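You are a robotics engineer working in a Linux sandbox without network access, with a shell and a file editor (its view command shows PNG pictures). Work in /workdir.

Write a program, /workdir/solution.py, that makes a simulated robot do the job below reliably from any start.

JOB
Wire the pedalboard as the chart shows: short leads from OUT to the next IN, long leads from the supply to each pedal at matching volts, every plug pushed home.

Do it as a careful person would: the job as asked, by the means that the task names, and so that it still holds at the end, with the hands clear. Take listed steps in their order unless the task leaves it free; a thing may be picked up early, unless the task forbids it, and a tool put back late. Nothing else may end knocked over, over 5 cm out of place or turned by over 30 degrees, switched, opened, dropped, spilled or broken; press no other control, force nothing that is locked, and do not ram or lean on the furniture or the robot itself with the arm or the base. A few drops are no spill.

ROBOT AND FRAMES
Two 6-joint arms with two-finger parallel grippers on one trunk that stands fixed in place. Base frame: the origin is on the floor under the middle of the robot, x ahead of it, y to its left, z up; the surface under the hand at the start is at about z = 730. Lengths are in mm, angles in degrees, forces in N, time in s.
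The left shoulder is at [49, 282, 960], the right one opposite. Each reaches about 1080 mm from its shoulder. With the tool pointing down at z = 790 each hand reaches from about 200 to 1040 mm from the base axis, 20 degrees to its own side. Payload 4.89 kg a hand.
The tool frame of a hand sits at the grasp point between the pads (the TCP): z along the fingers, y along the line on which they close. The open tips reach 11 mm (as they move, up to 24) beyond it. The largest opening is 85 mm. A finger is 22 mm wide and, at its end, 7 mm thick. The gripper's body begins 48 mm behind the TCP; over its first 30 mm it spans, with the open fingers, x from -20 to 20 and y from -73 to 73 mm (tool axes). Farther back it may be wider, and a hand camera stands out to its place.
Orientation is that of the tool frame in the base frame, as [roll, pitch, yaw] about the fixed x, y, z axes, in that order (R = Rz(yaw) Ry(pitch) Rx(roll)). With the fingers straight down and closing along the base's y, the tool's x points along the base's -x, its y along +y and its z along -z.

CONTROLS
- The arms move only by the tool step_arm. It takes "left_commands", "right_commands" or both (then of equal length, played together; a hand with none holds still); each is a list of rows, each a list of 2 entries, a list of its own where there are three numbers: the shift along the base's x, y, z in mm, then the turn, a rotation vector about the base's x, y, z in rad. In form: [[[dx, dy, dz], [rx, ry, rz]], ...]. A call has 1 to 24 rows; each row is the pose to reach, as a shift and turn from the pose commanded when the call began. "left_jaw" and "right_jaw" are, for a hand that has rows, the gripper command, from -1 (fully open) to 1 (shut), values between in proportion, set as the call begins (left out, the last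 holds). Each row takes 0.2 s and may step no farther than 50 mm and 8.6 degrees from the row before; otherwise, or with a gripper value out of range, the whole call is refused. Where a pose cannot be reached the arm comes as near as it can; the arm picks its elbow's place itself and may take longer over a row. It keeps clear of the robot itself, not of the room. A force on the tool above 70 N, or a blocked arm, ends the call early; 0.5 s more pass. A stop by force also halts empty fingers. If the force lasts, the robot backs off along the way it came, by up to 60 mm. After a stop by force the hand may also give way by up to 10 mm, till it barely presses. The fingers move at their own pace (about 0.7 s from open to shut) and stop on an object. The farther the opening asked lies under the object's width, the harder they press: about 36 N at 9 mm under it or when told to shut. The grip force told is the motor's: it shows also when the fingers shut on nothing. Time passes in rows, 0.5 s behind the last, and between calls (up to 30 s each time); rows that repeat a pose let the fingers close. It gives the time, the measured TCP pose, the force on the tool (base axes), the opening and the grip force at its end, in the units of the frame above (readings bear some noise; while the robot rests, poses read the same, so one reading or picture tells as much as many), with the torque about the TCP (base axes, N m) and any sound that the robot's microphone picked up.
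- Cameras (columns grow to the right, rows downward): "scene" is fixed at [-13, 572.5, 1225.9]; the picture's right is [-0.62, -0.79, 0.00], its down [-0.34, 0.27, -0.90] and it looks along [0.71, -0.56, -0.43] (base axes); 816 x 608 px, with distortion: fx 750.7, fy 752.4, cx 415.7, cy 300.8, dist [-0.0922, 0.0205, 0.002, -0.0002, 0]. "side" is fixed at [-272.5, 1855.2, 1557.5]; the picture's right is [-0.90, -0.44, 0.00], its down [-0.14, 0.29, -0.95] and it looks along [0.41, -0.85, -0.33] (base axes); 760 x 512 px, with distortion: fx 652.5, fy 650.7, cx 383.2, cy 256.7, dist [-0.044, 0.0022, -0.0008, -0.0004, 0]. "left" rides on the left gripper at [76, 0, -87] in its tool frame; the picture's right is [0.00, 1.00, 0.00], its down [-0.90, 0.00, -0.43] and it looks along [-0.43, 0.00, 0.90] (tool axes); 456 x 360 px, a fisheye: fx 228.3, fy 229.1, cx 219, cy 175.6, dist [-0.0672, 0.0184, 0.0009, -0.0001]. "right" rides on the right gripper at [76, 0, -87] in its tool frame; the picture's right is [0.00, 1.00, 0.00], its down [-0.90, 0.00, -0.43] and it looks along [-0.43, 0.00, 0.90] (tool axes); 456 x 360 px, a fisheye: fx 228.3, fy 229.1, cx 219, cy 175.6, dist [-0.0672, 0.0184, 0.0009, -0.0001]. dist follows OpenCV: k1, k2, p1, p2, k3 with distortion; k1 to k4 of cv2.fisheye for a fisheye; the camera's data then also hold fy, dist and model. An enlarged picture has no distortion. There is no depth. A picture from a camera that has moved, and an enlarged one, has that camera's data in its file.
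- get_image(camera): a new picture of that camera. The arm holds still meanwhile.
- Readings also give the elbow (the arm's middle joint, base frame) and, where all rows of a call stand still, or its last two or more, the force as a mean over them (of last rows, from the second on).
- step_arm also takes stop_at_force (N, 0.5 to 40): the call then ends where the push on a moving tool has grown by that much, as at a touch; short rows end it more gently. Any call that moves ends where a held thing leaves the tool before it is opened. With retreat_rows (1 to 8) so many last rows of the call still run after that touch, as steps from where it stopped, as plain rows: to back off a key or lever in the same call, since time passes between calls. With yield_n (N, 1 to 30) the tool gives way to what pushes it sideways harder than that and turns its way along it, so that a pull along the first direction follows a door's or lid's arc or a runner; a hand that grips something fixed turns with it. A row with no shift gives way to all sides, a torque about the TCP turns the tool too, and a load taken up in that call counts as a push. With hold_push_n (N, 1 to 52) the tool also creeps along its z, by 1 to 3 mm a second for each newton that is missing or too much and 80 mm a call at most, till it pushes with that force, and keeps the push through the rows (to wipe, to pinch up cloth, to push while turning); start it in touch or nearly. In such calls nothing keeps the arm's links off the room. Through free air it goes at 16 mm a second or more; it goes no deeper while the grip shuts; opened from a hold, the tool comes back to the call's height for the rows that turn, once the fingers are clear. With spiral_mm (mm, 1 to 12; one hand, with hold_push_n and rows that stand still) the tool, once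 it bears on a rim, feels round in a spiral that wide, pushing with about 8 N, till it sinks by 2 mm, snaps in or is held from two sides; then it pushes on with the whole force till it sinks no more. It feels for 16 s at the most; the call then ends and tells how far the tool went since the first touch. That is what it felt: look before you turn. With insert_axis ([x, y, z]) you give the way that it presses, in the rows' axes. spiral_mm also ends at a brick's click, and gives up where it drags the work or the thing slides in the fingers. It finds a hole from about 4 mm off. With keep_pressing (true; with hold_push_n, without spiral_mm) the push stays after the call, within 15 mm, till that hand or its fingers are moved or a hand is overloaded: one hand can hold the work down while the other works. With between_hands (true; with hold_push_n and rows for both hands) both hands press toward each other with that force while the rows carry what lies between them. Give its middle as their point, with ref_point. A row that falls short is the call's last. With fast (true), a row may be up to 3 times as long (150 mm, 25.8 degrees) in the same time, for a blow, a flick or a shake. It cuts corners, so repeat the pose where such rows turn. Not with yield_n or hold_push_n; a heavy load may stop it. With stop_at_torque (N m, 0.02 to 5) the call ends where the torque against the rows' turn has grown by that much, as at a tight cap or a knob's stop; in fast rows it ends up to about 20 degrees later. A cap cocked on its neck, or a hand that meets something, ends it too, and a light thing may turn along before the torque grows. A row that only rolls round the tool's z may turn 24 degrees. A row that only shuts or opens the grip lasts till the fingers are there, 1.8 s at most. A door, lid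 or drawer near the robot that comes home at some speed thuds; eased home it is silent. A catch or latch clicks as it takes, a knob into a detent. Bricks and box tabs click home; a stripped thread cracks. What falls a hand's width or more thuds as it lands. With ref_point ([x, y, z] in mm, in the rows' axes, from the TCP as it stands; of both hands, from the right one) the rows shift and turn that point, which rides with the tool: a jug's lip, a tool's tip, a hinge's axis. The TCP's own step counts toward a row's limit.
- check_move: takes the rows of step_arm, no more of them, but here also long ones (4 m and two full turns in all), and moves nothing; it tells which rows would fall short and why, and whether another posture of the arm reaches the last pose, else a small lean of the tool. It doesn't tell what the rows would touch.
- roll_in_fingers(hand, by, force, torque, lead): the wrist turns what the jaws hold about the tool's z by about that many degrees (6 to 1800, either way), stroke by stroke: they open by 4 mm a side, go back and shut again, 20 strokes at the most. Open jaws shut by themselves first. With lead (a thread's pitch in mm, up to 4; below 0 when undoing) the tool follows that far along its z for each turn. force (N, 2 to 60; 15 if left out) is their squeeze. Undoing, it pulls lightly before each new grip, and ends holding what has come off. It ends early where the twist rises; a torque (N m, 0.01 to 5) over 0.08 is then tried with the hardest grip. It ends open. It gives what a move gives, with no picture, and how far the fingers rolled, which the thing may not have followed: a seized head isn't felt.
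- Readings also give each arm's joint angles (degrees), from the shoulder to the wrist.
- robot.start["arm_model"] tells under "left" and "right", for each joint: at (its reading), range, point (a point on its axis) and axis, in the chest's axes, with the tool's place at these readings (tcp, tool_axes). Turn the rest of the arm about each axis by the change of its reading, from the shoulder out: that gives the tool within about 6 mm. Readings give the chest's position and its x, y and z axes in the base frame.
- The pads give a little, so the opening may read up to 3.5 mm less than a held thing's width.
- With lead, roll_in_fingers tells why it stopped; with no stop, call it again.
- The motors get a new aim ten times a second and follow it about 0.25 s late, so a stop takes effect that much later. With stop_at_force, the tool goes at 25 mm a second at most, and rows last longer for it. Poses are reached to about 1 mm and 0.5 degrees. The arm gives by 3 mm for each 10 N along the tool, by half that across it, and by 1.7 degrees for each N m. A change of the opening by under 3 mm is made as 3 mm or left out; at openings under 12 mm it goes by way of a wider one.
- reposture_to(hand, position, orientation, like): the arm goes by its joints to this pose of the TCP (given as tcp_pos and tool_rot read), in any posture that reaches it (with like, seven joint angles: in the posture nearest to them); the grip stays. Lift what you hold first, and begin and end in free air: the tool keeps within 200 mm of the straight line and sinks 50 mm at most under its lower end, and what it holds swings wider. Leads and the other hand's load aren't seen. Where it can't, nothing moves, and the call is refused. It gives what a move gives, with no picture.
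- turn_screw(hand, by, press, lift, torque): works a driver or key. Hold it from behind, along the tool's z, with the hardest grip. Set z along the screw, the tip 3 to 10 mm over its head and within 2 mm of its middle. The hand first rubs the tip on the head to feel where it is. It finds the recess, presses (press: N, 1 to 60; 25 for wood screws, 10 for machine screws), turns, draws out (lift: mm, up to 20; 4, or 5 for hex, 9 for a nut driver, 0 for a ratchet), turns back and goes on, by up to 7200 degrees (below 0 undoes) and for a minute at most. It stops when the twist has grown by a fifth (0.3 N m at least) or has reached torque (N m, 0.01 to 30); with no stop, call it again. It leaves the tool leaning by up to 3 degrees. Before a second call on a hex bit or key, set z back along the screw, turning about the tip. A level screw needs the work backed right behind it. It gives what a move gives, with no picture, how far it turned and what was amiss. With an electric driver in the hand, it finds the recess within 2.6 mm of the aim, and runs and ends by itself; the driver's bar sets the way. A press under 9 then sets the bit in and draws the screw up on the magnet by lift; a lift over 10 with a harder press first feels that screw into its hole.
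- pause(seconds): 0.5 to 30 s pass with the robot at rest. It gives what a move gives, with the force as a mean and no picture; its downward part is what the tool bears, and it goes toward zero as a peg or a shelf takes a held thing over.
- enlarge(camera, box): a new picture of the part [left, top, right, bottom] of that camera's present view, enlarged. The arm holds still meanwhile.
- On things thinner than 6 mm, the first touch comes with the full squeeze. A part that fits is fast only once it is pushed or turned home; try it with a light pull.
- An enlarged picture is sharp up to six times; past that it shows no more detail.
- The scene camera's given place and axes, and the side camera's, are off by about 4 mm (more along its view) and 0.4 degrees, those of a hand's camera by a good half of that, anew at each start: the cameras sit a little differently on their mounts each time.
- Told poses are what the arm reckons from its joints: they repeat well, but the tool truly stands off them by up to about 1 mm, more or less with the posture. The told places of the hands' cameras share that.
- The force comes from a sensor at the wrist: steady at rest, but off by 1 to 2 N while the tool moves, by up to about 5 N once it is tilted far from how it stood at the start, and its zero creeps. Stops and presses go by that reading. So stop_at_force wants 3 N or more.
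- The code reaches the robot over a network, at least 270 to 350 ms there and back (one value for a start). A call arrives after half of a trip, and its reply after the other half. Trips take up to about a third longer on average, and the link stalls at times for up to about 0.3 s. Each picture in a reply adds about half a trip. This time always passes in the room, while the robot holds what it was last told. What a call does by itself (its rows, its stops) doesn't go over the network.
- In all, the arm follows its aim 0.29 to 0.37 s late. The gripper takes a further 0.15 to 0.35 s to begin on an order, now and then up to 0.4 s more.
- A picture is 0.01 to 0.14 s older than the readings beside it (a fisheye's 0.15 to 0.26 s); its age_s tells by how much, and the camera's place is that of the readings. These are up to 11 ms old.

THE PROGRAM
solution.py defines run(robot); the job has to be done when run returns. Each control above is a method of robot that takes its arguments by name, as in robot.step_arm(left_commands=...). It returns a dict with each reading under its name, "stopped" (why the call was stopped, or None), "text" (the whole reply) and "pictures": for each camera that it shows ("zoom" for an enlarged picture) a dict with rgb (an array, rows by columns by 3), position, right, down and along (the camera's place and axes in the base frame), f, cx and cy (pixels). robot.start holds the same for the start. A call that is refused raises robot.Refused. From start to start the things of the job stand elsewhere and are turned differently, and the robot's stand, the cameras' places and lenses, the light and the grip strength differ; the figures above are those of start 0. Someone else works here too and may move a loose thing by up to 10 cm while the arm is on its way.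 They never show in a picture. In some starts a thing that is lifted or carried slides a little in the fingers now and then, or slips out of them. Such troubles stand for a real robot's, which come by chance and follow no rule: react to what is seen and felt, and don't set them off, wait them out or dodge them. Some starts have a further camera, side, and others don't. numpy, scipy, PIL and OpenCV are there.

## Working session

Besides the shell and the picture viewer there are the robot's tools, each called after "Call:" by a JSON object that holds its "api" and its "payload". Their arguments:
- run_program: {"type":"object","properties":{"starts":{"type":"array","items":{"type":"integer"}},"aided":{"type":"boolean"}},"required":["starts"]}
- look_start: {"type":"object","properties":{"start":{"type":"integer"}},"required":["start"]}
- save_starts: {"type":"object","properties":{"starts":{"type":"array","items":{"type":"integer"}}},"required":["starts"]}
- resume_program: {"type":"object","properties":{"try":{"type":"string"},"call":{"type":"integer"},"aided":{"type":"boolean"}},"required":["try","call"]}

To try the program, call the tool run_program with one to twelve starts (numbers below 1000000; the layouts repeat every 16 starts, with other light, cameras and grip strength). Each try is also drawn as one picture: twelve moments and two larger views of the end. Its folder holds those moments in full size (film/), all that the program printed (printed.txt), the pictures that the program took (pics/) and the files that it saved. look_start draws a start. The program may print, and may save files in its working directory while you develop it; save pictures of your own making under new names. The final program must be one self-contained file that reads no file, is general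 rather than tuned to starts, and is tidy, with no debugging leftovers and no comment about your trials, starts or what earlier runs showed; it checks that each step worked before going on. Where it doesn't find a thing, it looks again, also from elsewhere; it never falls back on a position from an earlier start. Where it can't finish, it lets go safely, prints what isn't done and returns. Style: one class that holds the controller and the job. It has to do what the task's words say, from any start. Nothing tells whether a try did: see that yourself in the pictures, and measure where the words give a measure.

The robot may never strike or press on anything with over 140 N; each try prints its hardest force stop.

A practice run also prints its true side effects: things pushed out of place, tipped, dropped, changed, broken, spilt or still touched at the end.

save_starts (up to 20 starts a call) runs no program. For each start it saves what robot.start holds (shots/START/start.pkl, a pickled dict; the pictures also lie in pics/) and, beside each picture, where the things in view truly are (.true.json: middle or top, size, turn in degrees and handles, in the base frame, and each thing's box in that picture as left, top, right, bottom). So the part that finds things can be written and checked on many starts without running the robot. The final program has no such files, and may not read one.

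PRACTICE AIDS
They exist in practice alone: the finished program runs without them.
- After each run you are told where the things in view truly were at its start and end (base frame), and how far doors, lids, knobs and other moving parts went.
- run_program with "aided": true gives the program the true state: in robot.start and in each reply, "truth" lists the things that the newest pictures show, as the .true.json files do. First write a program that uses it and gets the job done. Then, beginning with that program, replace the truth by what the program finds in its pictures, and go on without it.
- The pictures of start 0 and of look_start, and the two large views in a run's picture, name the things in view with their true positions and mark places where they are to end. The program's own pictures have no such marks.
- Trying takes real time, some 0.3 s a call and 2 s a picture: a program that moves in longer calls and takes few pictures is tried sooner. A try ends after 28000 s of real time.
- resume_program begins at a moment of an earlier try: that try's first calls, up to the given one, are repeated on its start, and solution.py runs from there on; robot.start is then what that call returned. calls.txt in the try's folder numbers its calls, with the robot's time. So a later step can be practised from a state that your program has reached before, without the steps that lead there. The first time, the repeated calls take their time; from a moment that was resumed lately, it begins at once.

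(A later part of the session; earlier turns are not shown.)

Call:
{"api": "run_program", "payload": {"starts": [1,2,3,4,5,6,7,8,9,10,11,12], "aided": true}}

```text
start 1: the program ran to its end; ended at 58 s after 44 calls; force stops 0; side effects: none; picture: runs/005_start1/film.png
truly, at the start (base frame, mm): red patch lead middle [666.0, 234.0, 733.0]; red patch plug middle [680.0, 351.0, 737.0], turned 89.0 degrees; red patch plug middle [653.0, 117.0, 737.0], turned 88.0 degrees; purple patch lead middle [666.0, -191.0, 733.0]; purple patch plug middle [645.0, -75.0, 737.0], turned 105.0 degrees; purple patch plug middle [686.0, -307.0, 737.0], turned 106.0 degrees; black power lead middle [578.0, -57.0, 732.0]; black power plug middle [551.0, 187.0, 736.0], turned 97.0 degrees; black power plug middle [606.0, -301.0, 736.0], turned 86.0 degrees; white power lead middle [555.0, 53.0, 732.0]; white power plug middle [557.0, 299.0, 736.0], turned 31.0 degrees; white power plug middle [552.0, -193.0, 736.0], turned 86.0 degrees; yellow power lead middle [531.0, -123.0, 732.0]; yellow power plug middle [501.0, 120.0, 736.0], turned 99.0 degrees; yellow power plug middle [560.0, -367.0, 736.0], turned 109.0 degrees; wiring chart middle [903.0, 81.0, 863.0], turned -89.0 degrees
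truly, at the end (base frame, mm): red patch lead middle [666.0, 234.0, 733.0]; red patch plug middle [680.0, 351.0, 737.0], turned 89.0 degrees; red patch plug middle [653.0, 117.0, 737.0], turned 88.0 degrees; purple patch lead middle [666.0, -191.0, 733.0]; purple patch plug middle [645.0, -75.0, 737.0], turned 105.0 degrees; purple patch plug middle [686.0, -307.0, 737.0], turned 106.0 degrees; black power lead middle [578.0, -57.0, 732.0]; black power plug middle [551.0, 187.0, 736.0], turned 97.0 degrees; black power plug middle [606.0, -301.0, 736.0], turned 84.0 degrees; white power lead middle [555.0, 53.0, 732.0]; white power plug middle [558.0, 299.0, 736.0], turned -132.0 degrees; white power plug middle [552.0, -193.0, 736.0], turned -85.0 degrees; yellow power lead middle [534.0, 7.0, 732.0]; yellow power plug middle [540.0, 252.0, 736.0], turned 90.0 degrees; yellow power plug middle [533.0, -239.0, 736.0], turned 109.0 degrees; wiring chart middle [903.0, 81.0, 863.0], turned -89.0 degrees
 'corners': [[656.0, 150.0, 737.0], [656.0, 150.0, 737.0], [677.0, 319.0, 737.0], [677.0, 319.0, 737.0]], 'top_z': 737.0}, {'name': 'red patch plug', 'centre': [680.0, 351.0, 737.0], 'size': [14.0, 14.0, 68.0], 'yaw': 89.0, 'tilt': 90, 'foot_top_z': [730.0, 744.0]}, {'name': 'red patch plug', 'centre': [653.0, 117.0, 737.0], 'size': [14.0, 14.0, 68.0], 'yaw': 88.0, 'tilt': 90, 'foot_top_z': [730.0, 744.0]}, {'name': 'purple patch lead', 'centre': [666.0, -191.0, 733.0], 'corners': [[651.0, -107.0, 737.0], [680.0, -275.0, 737.0], [680.0, -275.0, 737.0], [651.0, -107.0, 737.0]], 'top_z': 737.0}, {'name': 'purple patch plug', 'centre': [645.0, -75.0, 737.0], 'size': [14.0, 14.0, 68.0], 'yaw': 105.0, 'tilt': 90, 'foot_top_z': [730.0, 744.0]}, {'name': 'purple patch plug',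 'centre': [686.0, -307.0, 737.0], 'size': [14.0, 14.0, 68.0], 'yaw': 106.0, 'tilt': 90, 'foot_top_z': [730.0, 744.0]}, {'name': 'black power lead', 'centre': [578.0, -57.0, 732.0], 'corners': [[553.0, 166.0, 737.0], [603.0, -281.0, 736.0], [603.0, -281.0, 736.0], [553.0, 166.0, 737.0]], 'top_z': 737.0}, {'name': 'black power plug', 'centre': [551.0, 187.0, 736.0], 'size': [12.0, 12.0, 44.0], 'yaw': 97.0, 'tilt': 89, 'foot_top_z': [730.0, 743.0]}, {'name': 'black power plug', 'centre': [606.0, -301.0, 736.0], 'size': [12.0, 12.0, 44.0], 'yaw': 84.0, 'tilt': 90, 'foot_top_z': [730.0, 742.0]}, {'name': 'white power lead', 'centre': [555.0, 53.0, 732.0], 'corners': [[559.0, 278.0, 736.0], [552.0, -172.0, 736.0], [552.0, -172.0, 736.0], [559.0, 278.0, 736.0]], 'top_z': 736.0}, {'name': 'white power plug', 'centre': [558.0, 299.0, 736.0], 'size': [12.0, 12.0, 44.0], 'yaw': -132.0, 'tilt': 90, 'foot_top_z': [730.0, 742.0]}, {'name': 'white power plug', 'centre': [552.0, -193.0, 736.0], 'size': [12.0, 12.0, 44.0], 'yaw': -85.0, 'tilt': 90, 'foot_top_z': [730.0, 742.0]}, {'name': 'yellow power lead', 'centre': [534.0, 7.0, 732.0], 'corners': [[540.0, 231.0, 736.0], [532.0, -218.0, 736.0], [532.0, -218.0, 736.0], [540.0, 231.0, 736.0]], 'top_z': 736.0}, {'name': 'yellow power plug', 'centre': [540.0, 252.0, 736.0], 'size': [12.0, 12.0, 44.0], 'yaw': 90.0, 'tilt': 90, 'foot_top_z': [730.0, 742.0]}, {'name': 'yellow power plug', 'centre': [533.0, -239.0, 736.0], 'size': [12.0, 12.0, 44.0], 'yaw': 109.0, 'tilt': 90, 'foot_top_z': [730.0, 742.0]}, {'name': 'wiring chart', 'centre': [903.0, 81.0, 863.0], 'size': [420.0, 183.0, 265.0], 'yaw': -89.0, 'tilt': 0, 'foot_top_z': [730.0, 995.0]}], 'pictures': {}}

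start 2: the program ran to its end; ended at 60 s after 44 calls; force stops 0; side effects: none; picture: runs/005_start2/film.png
truly, at the start (base frame, mm): red patch lead middle [672.0, 205.0, 735.0]; red patch plug middle [710.0, 317.0, 737.0], turned 59.0 degrees; red patch plug middle [629.0, 95.0, 737.0], turned 67.0 degrees; purple patch lead middle [672.0, -173.0, 733.0]; purple patch plug middle [667.0, -55.0, 737.0], turned 97.0 degrees; purple patch plug middle [675.0, -291.0, 737.0], turned 98.0 degrees; black power lead middle [634.0, -69.0, 733.0]; black power plug middle [689.0, 169.0, 736.0], turned 80.0 degrees; black power plug middle [576.0, -306.0, 736.0], turned 17.0 degrees; white power lead middle [657.0, 145.0, 734.0]; white power plug middle [606.0, 385.0, 736.0], turned 99.0 degrees; white power plug middle [708.0, -95.0, 736.0], turned 109.0 degrees; yellow power lead middle [612.0, -23.0, 733.0]; yellow power plug middle [606.0, 223.0, 736.0], turned -84.0 degrees; yellow power plug middle [614.0, -268.0, 736.0], turned 94.0 degrees
truly, at the end (base frame, mm): red patch lead middle [672.0, 205.0, 735.0]; red patch plug middle [710.0, 317.0, 737.0], turned 59.0 degrees; red patch plug middle [629.0, 95.0, 737.0], turned 67.0 degrees; purple patch lead middle [672.0, -173.0, 733.0]; purple patch plug middle [667.0, -55.0, 737.0], turned 97.0 degrees; purple patch plug middle [675.0, -291.0, 737.0], turned 98.0 degrees; black power lead middle [635.0, -70.0, 733.0]; black power plug middle [689.0, 170.0, 736.0], turned 82.0 degrees; black power plug middle [575.0, -308.0, 736.0], turned 25.0 degrees; white power lead middle [657.0, 145.0, 734.0]; white power plug middle [606.0, 385.0, 736.0], turned 101.0 degrees; white power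 plug middle [708.0, -95.0, 736.0], turned 107.0 degrees; yellow power lead middle [565.0, 8.0, 732.0]; yellow power plug middle [540.0, 252.0, 736.0], turned 102.0 degrees; yellow power plug middle [610.0, -233.0, 736.0], turned 104.0 degrees
 by 41.0 mm and 10.0 degrees; no clear posture reaches the last pose from here)', 'truth': [{'name': 'red patch lead', 'centre': [672.0, 205.0, 735.0], 'corners': [[642.0, 125.0, 739.0], [642.0, 125.0, 739.0], [699.0, 285.0, 737.0], [699.0, 285.0, 737.0]], 'top_z': 739.0}, {'name': 'red patch plug', 'centre': [710.0, 317.0, 737.0], 'size': [14.0, 14.0, 68.0], 'yaw': 59.0, 'tilt': 90, 'foot_top_z': [730.0, 744.0]}, {'name': 'red patch plug', 'centre': [629.0, 95.0, 737.0], 'size': [14.0, 14.0, 68.0], 'yaw': 67.0, 'tilt': 87, 'foot_top_z': [728.0, 746.0]}, {'name': 'purple patch lead', 'centre': [672.0, -173.0, 733.0], 'corners': [[668.0, -88.0, 737.0], [674.0, -258.0, 737.0], [674.0, -258.0, 737.0], [668.0, -88.0, 737.0]], 'top_z': 737.0}, {'name': 'purple patch plug', 'centre': [667.0, -55.0, 737.0], 'size': [14.0, 14.0, 68.0], 'yaw': 97.0, 'tilt': 90, 'foot_top_z': [730.0, 744.0]}, {'name': 'purple patch plug', 'centre': [675.0, -291.0, 737.0], 'size': [14.0, 14.0, 68.0], 'yaw': 98.0, 'tilt': 90, 'foot_top_z': [730.0, 744.0]}, {'name': 'black power lead', 'centre': [635.0, -70.0, 733.0], 'corners': [[581.0, -288.0, 736.0], [581.0, -288.0, 736.0], [685.0, 149.0, 736.0], [685.0, 149.0, 736.0]], 'top_z': 736.0}, {'name': 'black power plug', 'centre': [689.0, 170.0, 736.0], 'size': [12.0, 12.0, 44.0], 'yaw': 82.0, 'tilt': 90, 'foot_top_z': [730.0, 742.0]}, {'name': 'black power plug', 'centre': [575.0, -308.0, 736.0], 'size': [12.0, 12.0, 44.0], 'yaw': 25.0, 'tilt': 90, 'foot_top_z': [730.0, 742.0]}, {'name': 'white power lead', 'centre':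 [657.0, 145.0, 734.0], 'corners': [[609.0, 365.0, 736.0], [706.0, -74.0, 736.0], [706.0, -74.0, 736.0], [609.0, 365.0, 736.0]], 'top_z': 738.0}, {'name': 'white power plug', 'centre': [606.0, 385.0, 736.0], 'size': [12.0, 12.0, 44.0], 'yaw': 101.0, 'tilt': 90, 'foot_top_z': [730.0, 742.0]}, {'name': 'white power plug', 'centre': [708.0, -95.0, 736.0], 'size': [12.0, 12.0, 44.0], 'yaw': 107.0, 'tilt': 90, 'foot_top_z': [730.0, 742.0]}, {'name': 'yellow power lead', 'centre': [565.0, 8.0, 732.0], 'corners': [[540.0, 231.0, 736.0], [605.0, -213.0, 736.0], [605.0, -213.0, 736.0], [540.0, 231.0, 736.0]], 'top_z': 736.0}, {'name': 'yellow power plug', 'centre': [540.0, 252.0, 736.0], 'size': [12.0, 12.0, 44.0], 'yaw': 102.0, 'tilt': 90, 'foot_top_z': [730.0, 742.0]}, {'name': 'yellow power plug', 'centre': [610.0, -233.0, 736.0], 'size': [12.0, 12.0, 44.0], 'yaw': 104.0, 'tilt': 90, 'foot_top_z': [730.0, 742.0]}], 'pictures': {}}

start 3: the program ran to its end; ended at 59 s after 44 calls; force stops 0; side effects: none; picture: runs/005_start3/film.png
truly, at the start (base frame, mm): red patch lead middle [739.0, 145.0, 733.0]; red patch plug middle [758.0, 262.0, 737.0], turned 86.0 degrees; red patch plug middle [720.0, 29.0, 737.0], turned 85.0 degrees; purple patch lead middle [749.0, -265.0, 735.0]; purple patch plug middle [700.0, -158.0, 737.0], turned 115.0 degrees; purple patch plug middle [789.0, -376.0, 737.0], turned -77.0 degrees; black power lead middle [708.0, -77.0, 733.0]; black power plug middle [649.0, 162.0, 736.0], turned 105.0 degrees; black power plug middle [753.0, -318.0, 736.0], turned -75.0 degrees; white power lead middle [692.0, -8.0, 732.0]; white power plug middle [684.0, 234.0, 736.0], turned 70.0 degrees; white power plug middle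 [694.0, -253.0, 736.0], turned 86.0 degrees; yellow power lead middle [591.0, -45.0, 732.0]; yellow power plug middle [569.0, 199.0, 736.0], turned 94.0 degrees; yellow power plug middle [613.0, -290.0, 736.0], turned 113.0 degrees; wiring chart middle [1001.0, -80.0, 863.0], turned -90.0 degrees
truly, at the end (base frame, mm): red patch lead middle [739.0, 145.0, 733.0]; red patch plug middle [758.0, 262.0, 737.0], turned 86.0 degrees; red patch plug middle [720.0, 29.0, 737.0], turned 85.0 degrees; purple patch lead middle [749.0, -265.0, 735.0]; purple patch plug middle [700.0, -158.0, 737.0], turned 115.0 degrees; purple patch plug middle [789.0, -376.0, 737.0], turned -77.0 degrees; black power lead middle [708.0, -77.0, 733.0]; black power plug middle [649.0, 162.0, 736.0], turned 105.0 degrees; black power plug middle [753.0, -318.0, 736.0], turned -75.0 degrees; white power lead middle [692.0, -8.0, 732.0]; white power plug middle [684.0, 234.0, 736.0], turned 70.0 degrees; white power plug middle [694.0, -253.0, 736.0], turned 86.0 degrees; yellow power lead middle [561.0, 8.0, 732.0]; yellow power plug middle [540.0, 252.0, 736.0], turned 95.0 degrees; yellow power plug middle [600.0, -234.0, 736.0], turned 99.0 degrees
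 41.0 mm and 10.0 degrees; no clear posture reaches the last pose from here)', 'truth': [{'name': 'red patch lead', 'centre': [739.0, 145.0, 733.0], 'corners': [[725.0, 61.0, 737.0], [725.0, 61.0, 737.0], [753.0, 229.0, 737.0], [753.0, 229.0, 737.0]], 'top_z': 737.0}, {'name': 'red patch plug', 'centre': [758.0, 262.0, 737.0], 'size': [14.0, 14.0, 68.0], 'yaw': 86.0, 'tilt': 90, 'foot_top_z': [730.0, 744.0]}, {'name': 'red patch plug', 'centre': [720.0, 29.0, 737.0], 'size': [14.0, 14.0, 68.0], 'yaw': 85.0, 'tilt': 90, 'foot_top_z': [730.0, 744.0]}, {'name': 'purple patch lead', 'centre': [749.0, -265.0, 735.0], 'corners': [[714.0, -188.0, 737.0], [780.0, -345.0, 737.0], [780.0, -345.0, 737.0], [714.0, -188.0, 737.0]], 'top_z': 737.0}, {'name': 'purple patch plug', 'centre': [700.0, -158.0, 737.0], 'size': [14.0, 14.0, 68.0], 'yaw': 115.0, 'tilt': 89, 'foot_top_z': [730.0, 744.0]}, {'name': 'purple patch plug', 'centre': [789.0, -376.0, 737.0], 'size': [14.0, 14.0, 68.0], 'yaw': -77.0, 'tilt': 90, 'foot_top_z': [730.0, 744.0]}, {'name': 'black power lead', 'centre': [708.0, -77.0, 733.0], 'corners': [[654.0, 142.0, 736.0], [750.0, -297.0, 736.0], [750.0, -297.0, 736.0], [654.0, 142.0, 736.0]], 'top_z': 736.0}, {'name': 'black power plug', 'centre': [649.0, 162.0, 736.0], 'size': [12.0, 12.0, 44.0], 'yaw': 105.0, 'tilt': 90, 'foot_top_z': [730.0, 742.0]}, {'name': 'black power plug', 'centre': [753.0, -318.0, 736.0], 'size': [12.0, 12.0, 44.0], 'yaw': -75.0, 'tilt': 90, 'foot_top_z': [730.0, 742.0]}, {'name': 'white power lead', 'centre': [692.0, -8.0, 732.0], 'corners': [[689.0, 214.0, 736.0], [694.0, -232.0, 736.0], [694.0, -232.0, 736.0], [689.0, 214.0, 736.0]], 'top_z': 736.0}, {'name': 'white power plug', 'centre': [684.0, 234.0, 736.0], 'size': [12.0, 12.0, 44.0], 'yaw':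 70.0, 'tilt': 90, 'foot_top_z': [730.0, 742.0]}, {'name': 'white power plug', 'centre': [694.0, -253.0, 736.0], 'size': [12.0, 12.0, 44.0], 'yaw': 86.0, 'tilt': 90, 'foot_top_z': [730.0, 742.0]}, {'name': 'yellow power lead', 'centre': [561.0, 8.0, 732.0], 'corners': [[540.0, 231.0, 736.0], [596.0, -214.0, 736.0], [596.0, -214.0, 736.0], [540.0, 231.0, 736.0]], 'top_z': 736.0}, {'name': 'yellow power plug', 'centre': [540.0, 252.0, 736.0], 'size': [12.0, 12.0, 44.0], 'yaw': 95.0, 'tilt': 90, 'foot_top_z': [730.0, 742.0]}, {'name': 'yellow power plug', 'centre': [600.0, -234.0, 736.0], 'size': [12.0, 12.0, 44.0], 'yaw': 99.0, 'tilt': 90, 'foot_top_z': [730.0, 742.0]}], 'pictures': {}}

start 4: the program ran to its end; ended at 57 s after 44 calls; force stops 0; side effects: none; picture: runs/005_start4/film.png
truly, at the start (base frame, mm): red patch lead middle [700.0, 217.0, 733.0]; red patch plug middle [680.0, 334.0, 737.0], turned 107.0 degrees; red patch plug middle [718.0, 101.0, 737.0], turned 103.0 degrees; purple patch lead middle [719.0, -105.0, 733.0]; purple patch plug middle [723.0, 13.0, 737.0], turned 93.0 degrees; purple patch plug middle [713.0, -223.0, 737.0], turned 94.0 degrees; black power lead middle [736.0, 48.0, 732.0]; black power plug middle [722.0, 293.0, 736.0], turned 90.0 degrees; black power plug middle [750.0, -198.0, 736.0], turned 78.0 degrees; white power lead middle [663.0, -1.0, 732.0]; white power plug middle [646.0, 244.0, 736.0], turned 90.0 degrees; white power plug middle [679.0, -246.0, 736.0], turned 88.0 degrees; yellow power lead middle [640.0, -79.0, 732.0]; yellow power plug middle [597.0, 163.0, 736.0], turned 99.0 degrees; yellow power plug middle [682.0, -321.0, 736.0], turned 118.0 degrees
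truly, at the end (base frame, mm): red patch lead middle [700.0, 217.0, 733.0]; red patch plug middle [680.0, 334.0, 737.0], turned 107.0 degrees; red patch plug middle [718.0, 101.0, 737.0], turned 103.0 degrees; purple patch lead middle [719.0, -105.0, 733.0]; purple patch plug middle [723.0, 13.0, 737.0], turned 93.0 degrees; purple patch plug middle [713.0, -223.0, 737.0], turned 94.0 degrees; black power lead middle [736.0, 48.0, 732.0]; black power plug middle [722.0, 293.0, 736.0], turned 90.0 degrees; black power plug middle [750.0, -198.0, 736.0], turned 78.0 degrees; white power lead middle [663.0, -1.0, 732.0]; white power plug middle [646.0, 244.0, 736.0], turned 90.0 degrees; white power plug middle [679.0, -246.0, 736.0], turned 88.0 degrees; yellow power lead middle [578.0, 10.0, 732.0]; yellow power plug middle [540.0, 252.0, 736.0], turned 106.0 degrees; yellow power plug middle [637.0, -228.0, 736.0], turned 108.0 degrees
y 41.0 mm and 10.0 degrees; no clear posture reaches the last pose from here)', 'truth': [{'name': 'red patch lead', 'centre': [700.0, 217.0, 733.0], 'corners': [[686.0, 301.0, 737.0], [713.0, 133.0, 737.0], [713.0, 133.0, 737.0], [686.0, 301.0, 737.0]], 'top_z': 737.0}, {'name': 'red patch plug', 'centre': [680.0, 334.0, 737.0], 'size': [14.0, 14.0, 68.0], 'yaw': 107.0, 'tilt': 90, 'foot_top_z': [730.0, 744.0]}, {'name': 'red patch plug', 'centre': [718.0, 101.0, 737.0], 'size': [14.0, 14.0, 68.0], 'yaw': 103.0, 'tilt': 90, 'foot_top_z': [730.0, 744.0]}, {'name': 'purple patch lead', 'centre': [719.0, -105.0, 733.0], 'corners': [[715.0, -190.0, 737.0], [715.0, -190.0, 737.0], [722.0, -20.0, 737.0], [722.0, -20.0, 737.0]], 'top_z': 737.0}, {'name': 'purple patch plug', 'centre': [723.0, 13.0, 737.0], 'size': [14.0, 14.0, 68.0], 'yaw':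 93.0, 'tilt': 90, 'foot_top_z': [730.0, 744.0]}, {'name': 'purple patch plug', 'centre': [713.0, -223.0, 737.0], 'size': [14.0, 14.0, 68.0], 'yaw': 94.0, 'tilt': 90, 'foot_top_z': [730.0, 744.0]}, {'name': 'black power lead', 'centre': [736.0, 48.0, 732.0], 'corners': [[723.0, 272.0, 736.0], [748.0, -177.0, 736.0], [748.0, -177.0, 736.0], [723.0, 272.0, 736.0]], 'top_z': 736.0}, {'name': 'black power plug', 'centre': [722.0, 293.0, 736.0], 'size': [12.0, 12.0, 44.0], 'yaw': 90.0, 'tilt': 90, 'foot_top_z': [730.0, 742.0]}, {'name': 'black power plug', 'centre': [750.0, -198.0, 736.0], 'size': [12.0, 12.0, 44.0], 'yaw': 78.0, 'tilt': 90, 'foot_top_z': [730.0, 742.0]}, {'name': 'white power lead', 'centre': [663.0, -1.0, 732.0], 'corners': [[648.0, 224.0, 736.0], [678.0, -225.0, 736.0], [678.0, -225.0, 736.0], [648.0, 224.0, 736.0]], 'top_z': 736.0}, {'name': 'white power plug', 'centre': [646.0, 244.0, 736.0], 'size': [12.0, 12.0, 44.0], 'yaw': 90.0, 'tilt': 90, 'foot_top_z': [730.0, 742.0]}, {'name': 'white power plug', 'centre': [679.0, -246.0, 736.0], 'size': [12.0, 12.0, 44.0], 'yaw': 88.0, 'tilt': 90, 'foot_top_z': [730.0, 742.0]}, {'name': 'yellow power lead', 'centre': [578.0, 10.0, 732.0], 'corners': [[540.0, 231.0, 736.0], [632.0, -208.0, 736.0], [632.0, -208.0, 736.0], [540.0, 231.0, 736.0]], 'top_z': 736.0}, {'name': 'yellow power plug', 'centre': [540.0, 252.0, 736.0], 'size': [12.0, 12.0, 44.0], 'yaw': 106.0, 'tilt': 90, 'foot_top_z': [730.0, 742.0]}, {'name': 'yellow power plug', 'centre': [637.0, -228.0, 736.0], 'size': [12.0, 12.0, 44.0], 'yaw': 108.0, 'tilt': 90, 'foot_top_z': [730.0, 742.0]}], 'pictures': {}}

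start 5: the program ran to its end; ended at 59 s after 44 calls; force stops 1, the hardest at 70 N; side effects: none; picture: runs/005_start5/film.png
truly, at the start (base frame, mm): red patch lead middle [757.0, 217.0, 734.0]; red patch plug middle [741.0, 333.0, 737.0], turned 22.0 degrees; red patch plug middle [775.0, 100.0, 738.0], turned 179.0 degrees; purple patch lead middle [788.0, -152.0, 733.0]; purple patch plug middle [770.0, -35.0, 737.0], turned 104.0 degrees; purple patch plug middle [806.0, -269.0, 737.0], turned 105.0 degrees; black power lead middle [702.0, -84.0, 732.0]; black power plug middle [731.0, 160.0, 736.0], turned -59.0 degrees; black power plug middle [671.0, -327.0, 736.0], turned -81.0 degrees; white power lead middle [656.0, 75.0, 732.0]; white power plug middle [630.0, 319.0, 736.0], turned 97.0 degrees; white power plug middle [682.0, -169.0, 736.0], turned 93.0 degrees; yellow power lead middle [737.0, -11.0, 732.0]; yellow power plug middle [788.0, 230.0, 736.0], turned -99.0 degrees; yellow power plug middle [694.0, -253.0, 736.0], turned -112.0 degrees
truly, at the end (base frame, mm): red patch lead middle [757.0, 217.0, 734.0]; red patch plug middle [741.0, 333.0, 737.0], turned 22.0 degrees; red patch plug middle [775.0, 100.0, 738.0], turned 178.0 degrees; purple patch lead middle [788.0, -152.0, 733.0]; purple patch plug middle [770.0, -35.0, 737.0], turned 104.0 degrees; purple patch plug middle [806.0, -269.0, 737.0], turned 105.0 degrees; black power lead middle [702.0, -84.0, 732.0]; black power plug middle [731.0, 160.0, 736.0], turned -59.0 degrees; black power plug middle [671.0, -327.0, 736.0], turned -81.0 degrees; white power lead middle [656.0, 75.0, 732.0]; white power plug middle [630.0, 319.0, 736.0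], turned 97.0 degrees; white power plug middle [682.0, -169.0, 736.0], turned 93.0 degrees; yellow power lead middle [737.0, -11.0, 732.0]; yellow power plug middle [787.0, 230.0, 736.0], turned -91.0 degrees; yellow power plug middle [694.0, -253.0, 736.0], turned 147.0 degrees
 mm and 10.0 degrees; no clear posture reaches the last pose from here)', 'truth': [{'name': 'red patch lead', 'centre': [757.0, 217.0, 734.0], 'corners': [[745.0, 301.0, 737.0], [770.0, 133.0, 740.0], [770.0, 133.0, 740.0], [745.0, 301.0, 737.0]], 'top_z': 740.0}, {'name': 'red patch plug', 'centre': [741.0, 333.0, 737.0], 'size': [14.0, 14.0, 68.0], 'yaw': 22.0, 'tilt': 90, 'foot_top_z': [730.0, 744.0]}, {'name': 'red patch plug', 'centre': [775.0, 100.0, 738.0], 'size': [14.0, 14.0, 68.0], 'yaw': 178.0, 'tilt': 88, 'foot_top_z': [729.0, 748.0]}, {'name': 'purple patch lead', 'centre': [788.0, -152.0, 733.0], 'corners': [[775.0, -68.0, 737.0], [801.0, -236.0, 737.0], [801.0, -236.0, 737.0], [775.0, -68.0, 737.0]], 'top_z': 737.0}, {'name': 'purple patch plug', 'centre': [770.0, -35.0, 737.0], 'size': [14.0, 14.0, 68.0], 'yaw': 104.0, 'tilt': 90, 'foot_top_z': [730.0, 744.0]}, {'name': 'purple patch plug', 'centre': [806.0, -269.0, 737.0], 'size': [14.0, 14.0, 68.0], 'yaw': 105.0, 'tilt': 90, 'foot_top_z': [730.0, 744.0]}, {'name': 'black power lead', 'centre': [702.0, -84.0, 732.0], 'corners': [[674.0, -307.0, 736.0], [674.0, -307.0, 736.0], [729.0, 140.0, 736.0], [729.0, 140.0, 736.0]], 'top_z': 736.0}, {'name': 'black power plug', 'centre': [731.0, 160.0, 736.0], 'size': [12.0, 12.0, 44.0], 'yaw': -59.0, 'tilt': 90, 'foot_top_z': [730.0, 742.0]}, {'name': 'black power plug', 'centre': [671.0, -327.0, 736.0], 'size': [12.0, 12.0, 44.0], 'yaw': -81.0, 'tilt': 90, 'foot_top_z': [730.0, 742.0]},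 {'name': 'white power lead', 'centre': [656.0, 75.0, 732.0], 'corners': [[633.0, 299.0, 736.0], [680.0, -149.0, 736.0], [680.0, -149.0, 736.0], [633.0, 299.0, 736.0]], 'top_z': 736.0}, {'name': 'white power plug', 'centre': [630.0, 319.0, 736.0], 'size': [12.0, 12.0, 44.0], 'yaw': 97.0, 'tilt': 90, 'foot_top_z': [730.0, 742.0]}, {'name': 'white power plug', 'centre': [682.0, -169.0, 736.0], 'size': [12.0, 12.0, 44.0], 'yaw': 93.0, 'tilt': 90, 'foot_top_z': [730.0, 742.0]}, {'name': 'yellow power lead', 'centre': [737.0, -11.0, 732.0], 'corners': [[697.0, -232.0, 736.0], [697.0, -232.0, 736.0], [783.0, 209.0, 736.0], [783.0, 209.0, 736.0]], 'top_z': 736.0}, {'name': 'yellow power plug', 'centre': [787.0, 230.0, 736.0], 'size': [12.0, 12.0, 44.0], 'yaw': -91.0, 'tilt': 90, 'foot_top_z': [730.0, 742.0]}, {'name': 'yellow power plug', 'centre': [694.0, -253.0, 736.0], 'size': [12.0, 12.0, 44.0], 'yaw': 147.0, 'tilt': 90, 'foot_top_z': [730.0, 742.0]}], 'pictures': {}}

start 6: the program ran to its end; ended at 61 s after 44 calls; force stops 0; side effects: none; picture: runs/005_start6/film.png
truly, at the start (base frame, mm): red patch lead middle [634.0, 235.0, 733.0]; red patch plug middle [637.0, 353.0, 737.0], turned 97.0 degrees; red patch plug middle [645.0, 117.0, 737.0], turned 103.0 degrees; purple patch lead middle [624.0, -145.0, 733.0]; purple patch plug middle [616.0, -28.0, 737.0], turned 101.0 degrees; purple patch plug middle [627.0, -263.0, 737.0], turned 100.0 degrees; black power lead middle [612.0, 116.0, 732.0]; black power plug middle [569.0, 358.0, 736.0], turned 93.0 degrees; black power plug middle [654.0, -126.0, 736.0], turned 86.0 degrees; white power lead middle [523.0, -87.0, 732.0]; white power plug middle [543.0, 158.0, 736.0],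 turned 82.0 degrees; white power plug middle [503.0, -332.0, 736.0], turned 80.0 degrees; yellow power lead middle [484.0, 77.0, 732.0]; yellow power plug middle [525.0, 319.0, 736.0], turned 80.0 degrees; yellow power plug middle [442.0, -165.0, 736.0], turned 98.0 degrees; wiring chart middle [906.0, 30.0, 863.0], turned -90.0 degrees
truly, at the end (base frame, mm): red patch lead middle [634.0, 235.0, 733.0]; red patch plug middle [637.0, 353.0, 737.0], turned 97.0 degrees; red patch plug middle [645.0, 117.0, 737.0], turned 103.0 degrees; purple patch lead middle [624.0, -145.0, 733.0]; purple patch plug middle [616.0, -28.0, 737.0], turned 101.0 degrees; purple patch plug middle [627.0, -263.0, 737.0], turned 100.0 degrees; black power lead middle [612.0, 116.0, 732.0]; black power plug middle [569.0, 358.0, 736.0], turned 93.0 degrees; black power plug middle [654.0, -126.0, 736.0], turned 86.0 degrees; white power lead middle [526.0, -87.0, 732.0]; white power plug middle [543.0, 158.0, 736.0], turned -153.0 degrees; white power plug middle [503.0, -332.0, 736.0], turned -65.0 degrees; yellow power lead middle [494.0, 13.0, 732.0]; yellow power plug middle [540.0, 253.0, 736.0], turned 81.0 degrees; yellow power plug middle [433.0, -225.0, 736.0], turned 97.0 degrees; wiring chart middle [906.0, 30.0, 863.0], turned -90.0 degrees
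 'corners': [[634.0, 320.0, 737.0], [641.0, 150.0, 737.0], [641.0, 150.0, 737.0], [634.0, 320.0, 737.0]], 'top_z': 737.0}, {'name': 'red patch plug', 'centre': [637.0, 353.0, 737.0], 'size': [14.0, 14.0, 68.0], 'yaw': 97.0, 'tilt': 90, 'foot_top_z': [730.0, 744.0]}, {'name': 'red patch plug', 'centre': [645.0, 117.0, 737.0], 'size': [14.0, 14.0, 68.0], 'yaw': 103.0, 'tilt': 90, 'foot_top_z': [730.0, 744.0]}, {'name': 'purple patch lead', 'centre': [624.0, -145.0, 733.0], 'corners': [[618.0, -61.0, 737.0], [627.0, -230.0, 737.0], [627.0, -230.0, 737.0], [618.0, -61.0, 737.0]], 'top_z': 737.0}, {'name': 'purple patch plug', 'centre': [616.0, -28.0, 737.0], 'size': [14.0, 14.0, 68.0], 'yaw': 101.0, 'tilt': 90, 'foot_top_z': [730.0, 744.0]}, {'name': 'purple patch plug', 'centre': [627.0, -263.0, 737.0], 'size': [14.0, 14.0, 68.0], 'yaw': 100.0, 'tilt': 90, 'foot_top_z': [730.0, 744.0]}, {'name': 'black power lead', 'centre': [612.0, 116.0, 732.0], 'corners': [[572.0, 338.0, 736.0], [652.0, -105.0, 736.0], [652.0, -105.0, 736.0], [572.0, 338.0, 736.0]], 'top_z': 736.0}, {'name': 'black power plug', 'centre': [569.0, 358.0, 736.0], 'size': [12.0, 12.0, 44.0], 'yaw': 93.0, 'tilt': 90, 'foot_top_z': [730.0, 742.0]}, {'name': 'black power plug', 'centre': [654.0, -126.0, 736.0], 'size': [12.0, 12.0, 44.0], 'yaw': 86.0, 'tilt': 90, 'foot_top_z': [730.0, 742.0]}, {'name': 'white power lead', 'centre': [526.0, -87.0, 732.0], 'corners': [[505.0, -311.0, 736.0], [505.0, -311.0, 736.0], [541.0, 137.0, 736.0], [541.0, 137.0, 736.0]], 'top_z': 736.0}, {'name': 'white power plug', 'centre': [543.0, 158.0, 736.0], 'size': [12.0, 12.0, 44.0], 'yaw': -153.0, 'tilt': 90, 'foot_top_z': [730.0, 742.0]}, {'name': 'white power plug', 'centre': [503.0, -332.0, 736.0], 'size': [12.0, 12.0, 44.0],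 'yaw': -65.0, 'tilt': 90, 'foot_top_z': [730.0, 742.0]}, {'name': 'yellow power lead', 'centre': [494.0, 13.0, 732.0], 'corners': [[438.0, -204.0, 736.0], [438.0, -204.0, 736.0], [540.0, 232.0, 736.0], [540.0, 232.0, 736.0]], 'top_z': 736.0}, {'name': 'yellow power plug', 'centre': [540.0, 253.0, 736.0], 'size': [12.0, 12.0, 44.0], 'yaw': 81.0, 'tilt': 90, 'foot_top_z': [730.0, 742.0]}, {'name': 'yellow power plug', 'centre': [433.0, -225.0, 736.0], 'size': [12.0, 12.0, 44.0], 'yaw': 97.0, 'tilt': 90, 'foot_top_z': [730.0, 742.0]}, {'name': 'wiring chart', 'centre': [906.0, 30.0, 863.0], 'size': [420.0, 183.0, 265.0], 'yaw': -90.0, 'tilt': 0, 'foot_top_z': [730.0, 995.0]}], 'pictures': {}}

start 7: the program ran to its end; ended at 59 s after 44 calls; force stops 0; side effects: none; picture: runs/005_start7/film.png
truly, at the start (base frame, mm): red patch lead middle [690.0, 227.0, 734.0]; red patch plug middle [726.0, 340.0, 737.0], turned 67.0 degrees; red patch plug middle [650.0, 116.0, 737.0], turned 70.0 degrees; purple patch lead middle [696.0, -181.0, 735.0]; purple patch plug middle [654.0, -71.0, 737.0], turned 111.0 degrees; purple patch plug middle [733.0, -293.0, 737.0], turned 124.0 degrees; black power lead middle [696.0, -44.0, 732.0]; black power plug middle [715.0, 200.0, 736.0], turned 78.0 degrees; black power plug middle [675.0, -288.0, 736.0], turned 89.0 degrees; white power lead middle [676.0, 151.0, 733.0]; white power plug middle [651.0, 394.0, 736.0], turned 74.0 degrees; white power plug middle [713.0, -91.0, 736.0], turned 103.0 degrees; yellow power lead middle [512.0, -61.0, 732.0]; yellow power plug middle [554.0, 181.0, 736.0], turned 79.0 degrees; yellow power plug middle [470.0, -303.0, 736.0], turned 98.0 degrees; wiring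 chart middle [951.0, 20.0, 863.0], turned -90.0 degrees
truly, at the end (base frame, mm): red patch lead middle [690.0, 227.0, 734.0]; red patch plug middle [726.0, 340.0, 737.0], turned 67.0 degrees; red patch plug middle [650.0, 116.0, 737.0], turned 70.0 degrees; purple patch lead middle [696.0, -181.0, 735.0]; purple patch plug middle [654.0, -71.0, 737.0], turned 111.0 degrees; purple patch plug middle [733.0, -293.0, 737.0], turned 124.0 degrees; black power lead middle [696.0, -44.0, 732.0]; black power plug middle [715.0, 200.0, 736.0], turned 78.0 degrees; black power plug middle [675.0, -288.0, 736.0], turned 89.0 degrees; white power lead middle [676.0, 151.0, 733.0]; white power plug middle [651.0, 394.0, 736.0], turned 74.0 degrees; white power plug middle [713.0, -91.0, 736.0], turned 103.0 degrees; yellow power lead middle [512.0, 9.0, 732.0]; yellow power plug middle [540.0, 252.0, 736.0], turned 73.0 degrees; yellow power plug middle [476.0, -234.0, 736.0], turned 105.0 degrees
 41.0 mm and 10.0 degrees; no clear posture reaches the last pose from here)', 'truth': [{'name': 'red patch lead', 'centre': [690.0, 227.0, 734.0], 'corners': [[662.0, 147.0, 739.0], [662.0, 147.0, 739.0], [716.0, 308.0, 737.0], [716.0, 308.0, 737.0]], 'top_z': 739.0}, {'name': 'red patch plug', 'centre': [726.0, 340.0, 737.0], 'size': [14.0, 14.0, 68.0], 'yaw': 67.0, 'tilt': 90, 'foot_top_z': [730.0, 744.0]}, {'name': 'red patch plug', 'centre': [650.0, 116.0, 737.0], 'size': [14.0, 14.0, 68.0], 'yaw': 70.0, 'tilt': 88, 'foot_top_z': [729.0, 746.0]}, {'name': 'purple patch lead', 'centre': [696.0, -181.0, 735.0], 'corners': [[666.0, -101.0, 738.0], [723.0, -261.0, 737.0], [723.0, -261.0, 737.0], [666.0, -101.0, 738.0]], 'top_z': 738.0}, {'name': 'purple patch plug', 'centre':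 [654.0, -71.0, 737.0], 'size': [14.0, 14.0, 68.0], 'yaw': 111.0, 'tilt': 88, 'foot_top_z': [729.0, 745.0]}, {'name': 'purple patch plug', 'centre': [733.0, -293.0, 737.0], 'size': [14.0, 14.0, 68.0], 'yaw': 124.0, 'tilt': 90, 'foot_top_z': [730.0, 744.0]}, {'name': 'black power lead', 'centre': [696.0, -44.0, 732.0], 'corners': [[675.0, -267.0, 736.0], [675.0, -267.0, 736.0], [713.0, 179.0, 736.0], [713.0, 179.0, 736.0]], 'top_z': 736.0}, {'name': 'black power plug', 'centre': [715.0, 200.0, 736.0], 'size': [12.0, 12.0, 44.0], 'yaw': 78.0, 'tilt': 90, 'foot_top_z': [730.0, 742.0]}, {'name': 'black power plug', 'centre': [675.0, -288.0, 736.0], 'size': [12.0, 12.0, 44.0], 'yaw': 89.0, 'tilt': 90, 'foot_top_z': [730.0, 742.0]}, {'name': 'white power lead', 'centre': [676.0, 151.0, 733.0], 'corners': [[654.0, 374.0, 736.0], [712.0, -70.0, 736.0], [712.0, -70.0, 736.0], [654.0, 374.0, 736.0]], 'top_z': 736.0}, {'name': 'white power plug', 'centre': [651.0, 394.0, 736.0], 'size': [12.0, 12.0, 44.0], 'yaw': 74.0, 'tilt': 90, 'foot_top_z': [730.0, 742.0]}, {'name': 'white power plug', 'centre': [713.0, -91.0, 736.0], 'size': [12.0, 12.0, 44.0], 'yaw': 103.0, 'tilt': 90, 'foot_top_z': [730.0, 742.0]}, {'name': 'yellow power lead', 'centre': [512.0, 9.0, 732.0], 'corners': [[479.0, -214.0, 736.0], [479.0, -214.0, 736.0], [540.0, 231.0, 736.0], [540.0, 231.0, 736.0]], 'top_z': 736.0}, {'name': 'yellow power plug', 'centre': [540.0, 252.0, 736.0], 'size': [12.0, 12.0, 44.0], 'yaw': 73.0, 'tilt': 90, 'foot_top_z': [730.0, 742.0]}, {'name': 'yellow power plug', 'centre': [476.0, -234.0, 736.0], 'size': [12.0, 12.0, 44.0], 'yaw': 105.0, 'tilt': 90, 'foot_top_z': [730.0, 742.0]}], 'pictures': {}}

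start 8: the program ran to its end; ended at 57 s after 44 calls; force stops 0; side effects: none; picture: runs/005_start8/film.png
truly, at the start (base frame, mm): red patch lead middle [684.0, 199.0, 733.0]; red patch plug middle [706.0, 315.0, 737.0], turned 85.0 degrees; red patch plug middle [663.0, 83.0, 737.0], turned 84.0 degrees; purple patch lead middle [659.0, -120.0, 733.0]; purple patch plug middle [641.0, -4.0, 737.0], turned 103.0 degrees; purple patch plug middle [675.0, -237.0, 737.0], turned 105.0 degrees; black power lead middle [626.0, 17.0, 732.0]; black power plug middle [628.0, 262.0, 736.0], turned 88.0 degrees; black power plug middle [624.0, -229.0, 736.0], turned 82.0 degrees; white power lead middle [598.0, 150.0, 732.0]; white power plug middle [596.0, 396.0, 736.0], turned 89.0 degrees; white power plug middle [600.0, -96.0, 736.0], turned 83.0 degrees; yellow power lead middle [579.0, -58.0, 732.0]; yellow power plug middle [536.0, 184.0, 736.0], turned 101.0 degrees; yellow power plug middle [623.0, -300.0, 736.0], turned 116.0 degrees
truly, at the end (base frame, mm): red patch lead middle [684.0, 199.0, 733.0]; red patch plug middle [706.0, 315.0, 737.0], turned 85.0 degrees; red patch plug middle [663.0, 83.0, 737.0], turned 84.0 degrees; purple patch lead middle [659.0, -120.0, 733.0]; purple patch plug middle [641.0, -4.0, 737.0], turned 103.0 degrees; purple patch plug middle [675.0, -237.0, 737.0], turned 105.0 degrees; black power lead middle [626.0, 17.0, 732.0]; black power plug middle [628.0, 262.0, 736.0], turned 88.0 degrees; black power plug middle [624.0, -229.0, 736.0], turned 82.0 degrees; white power lead middle [598.0, 150.0, 732.0]; white power plug middle [596.0, 396.0, 736.0], turned 89.0 degrees; white power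 plug middle [600.0, -96.0, 736.0], turned -138.0 degrees; yellow power lead middle [563.0, 8.0, 732.0]; yellow power plug middle [540.0, 252.0, 736.0], turned 101.0 degrees; yellow power plug middle [603.0, -234.0, 736.0], turned 101.0 degrees
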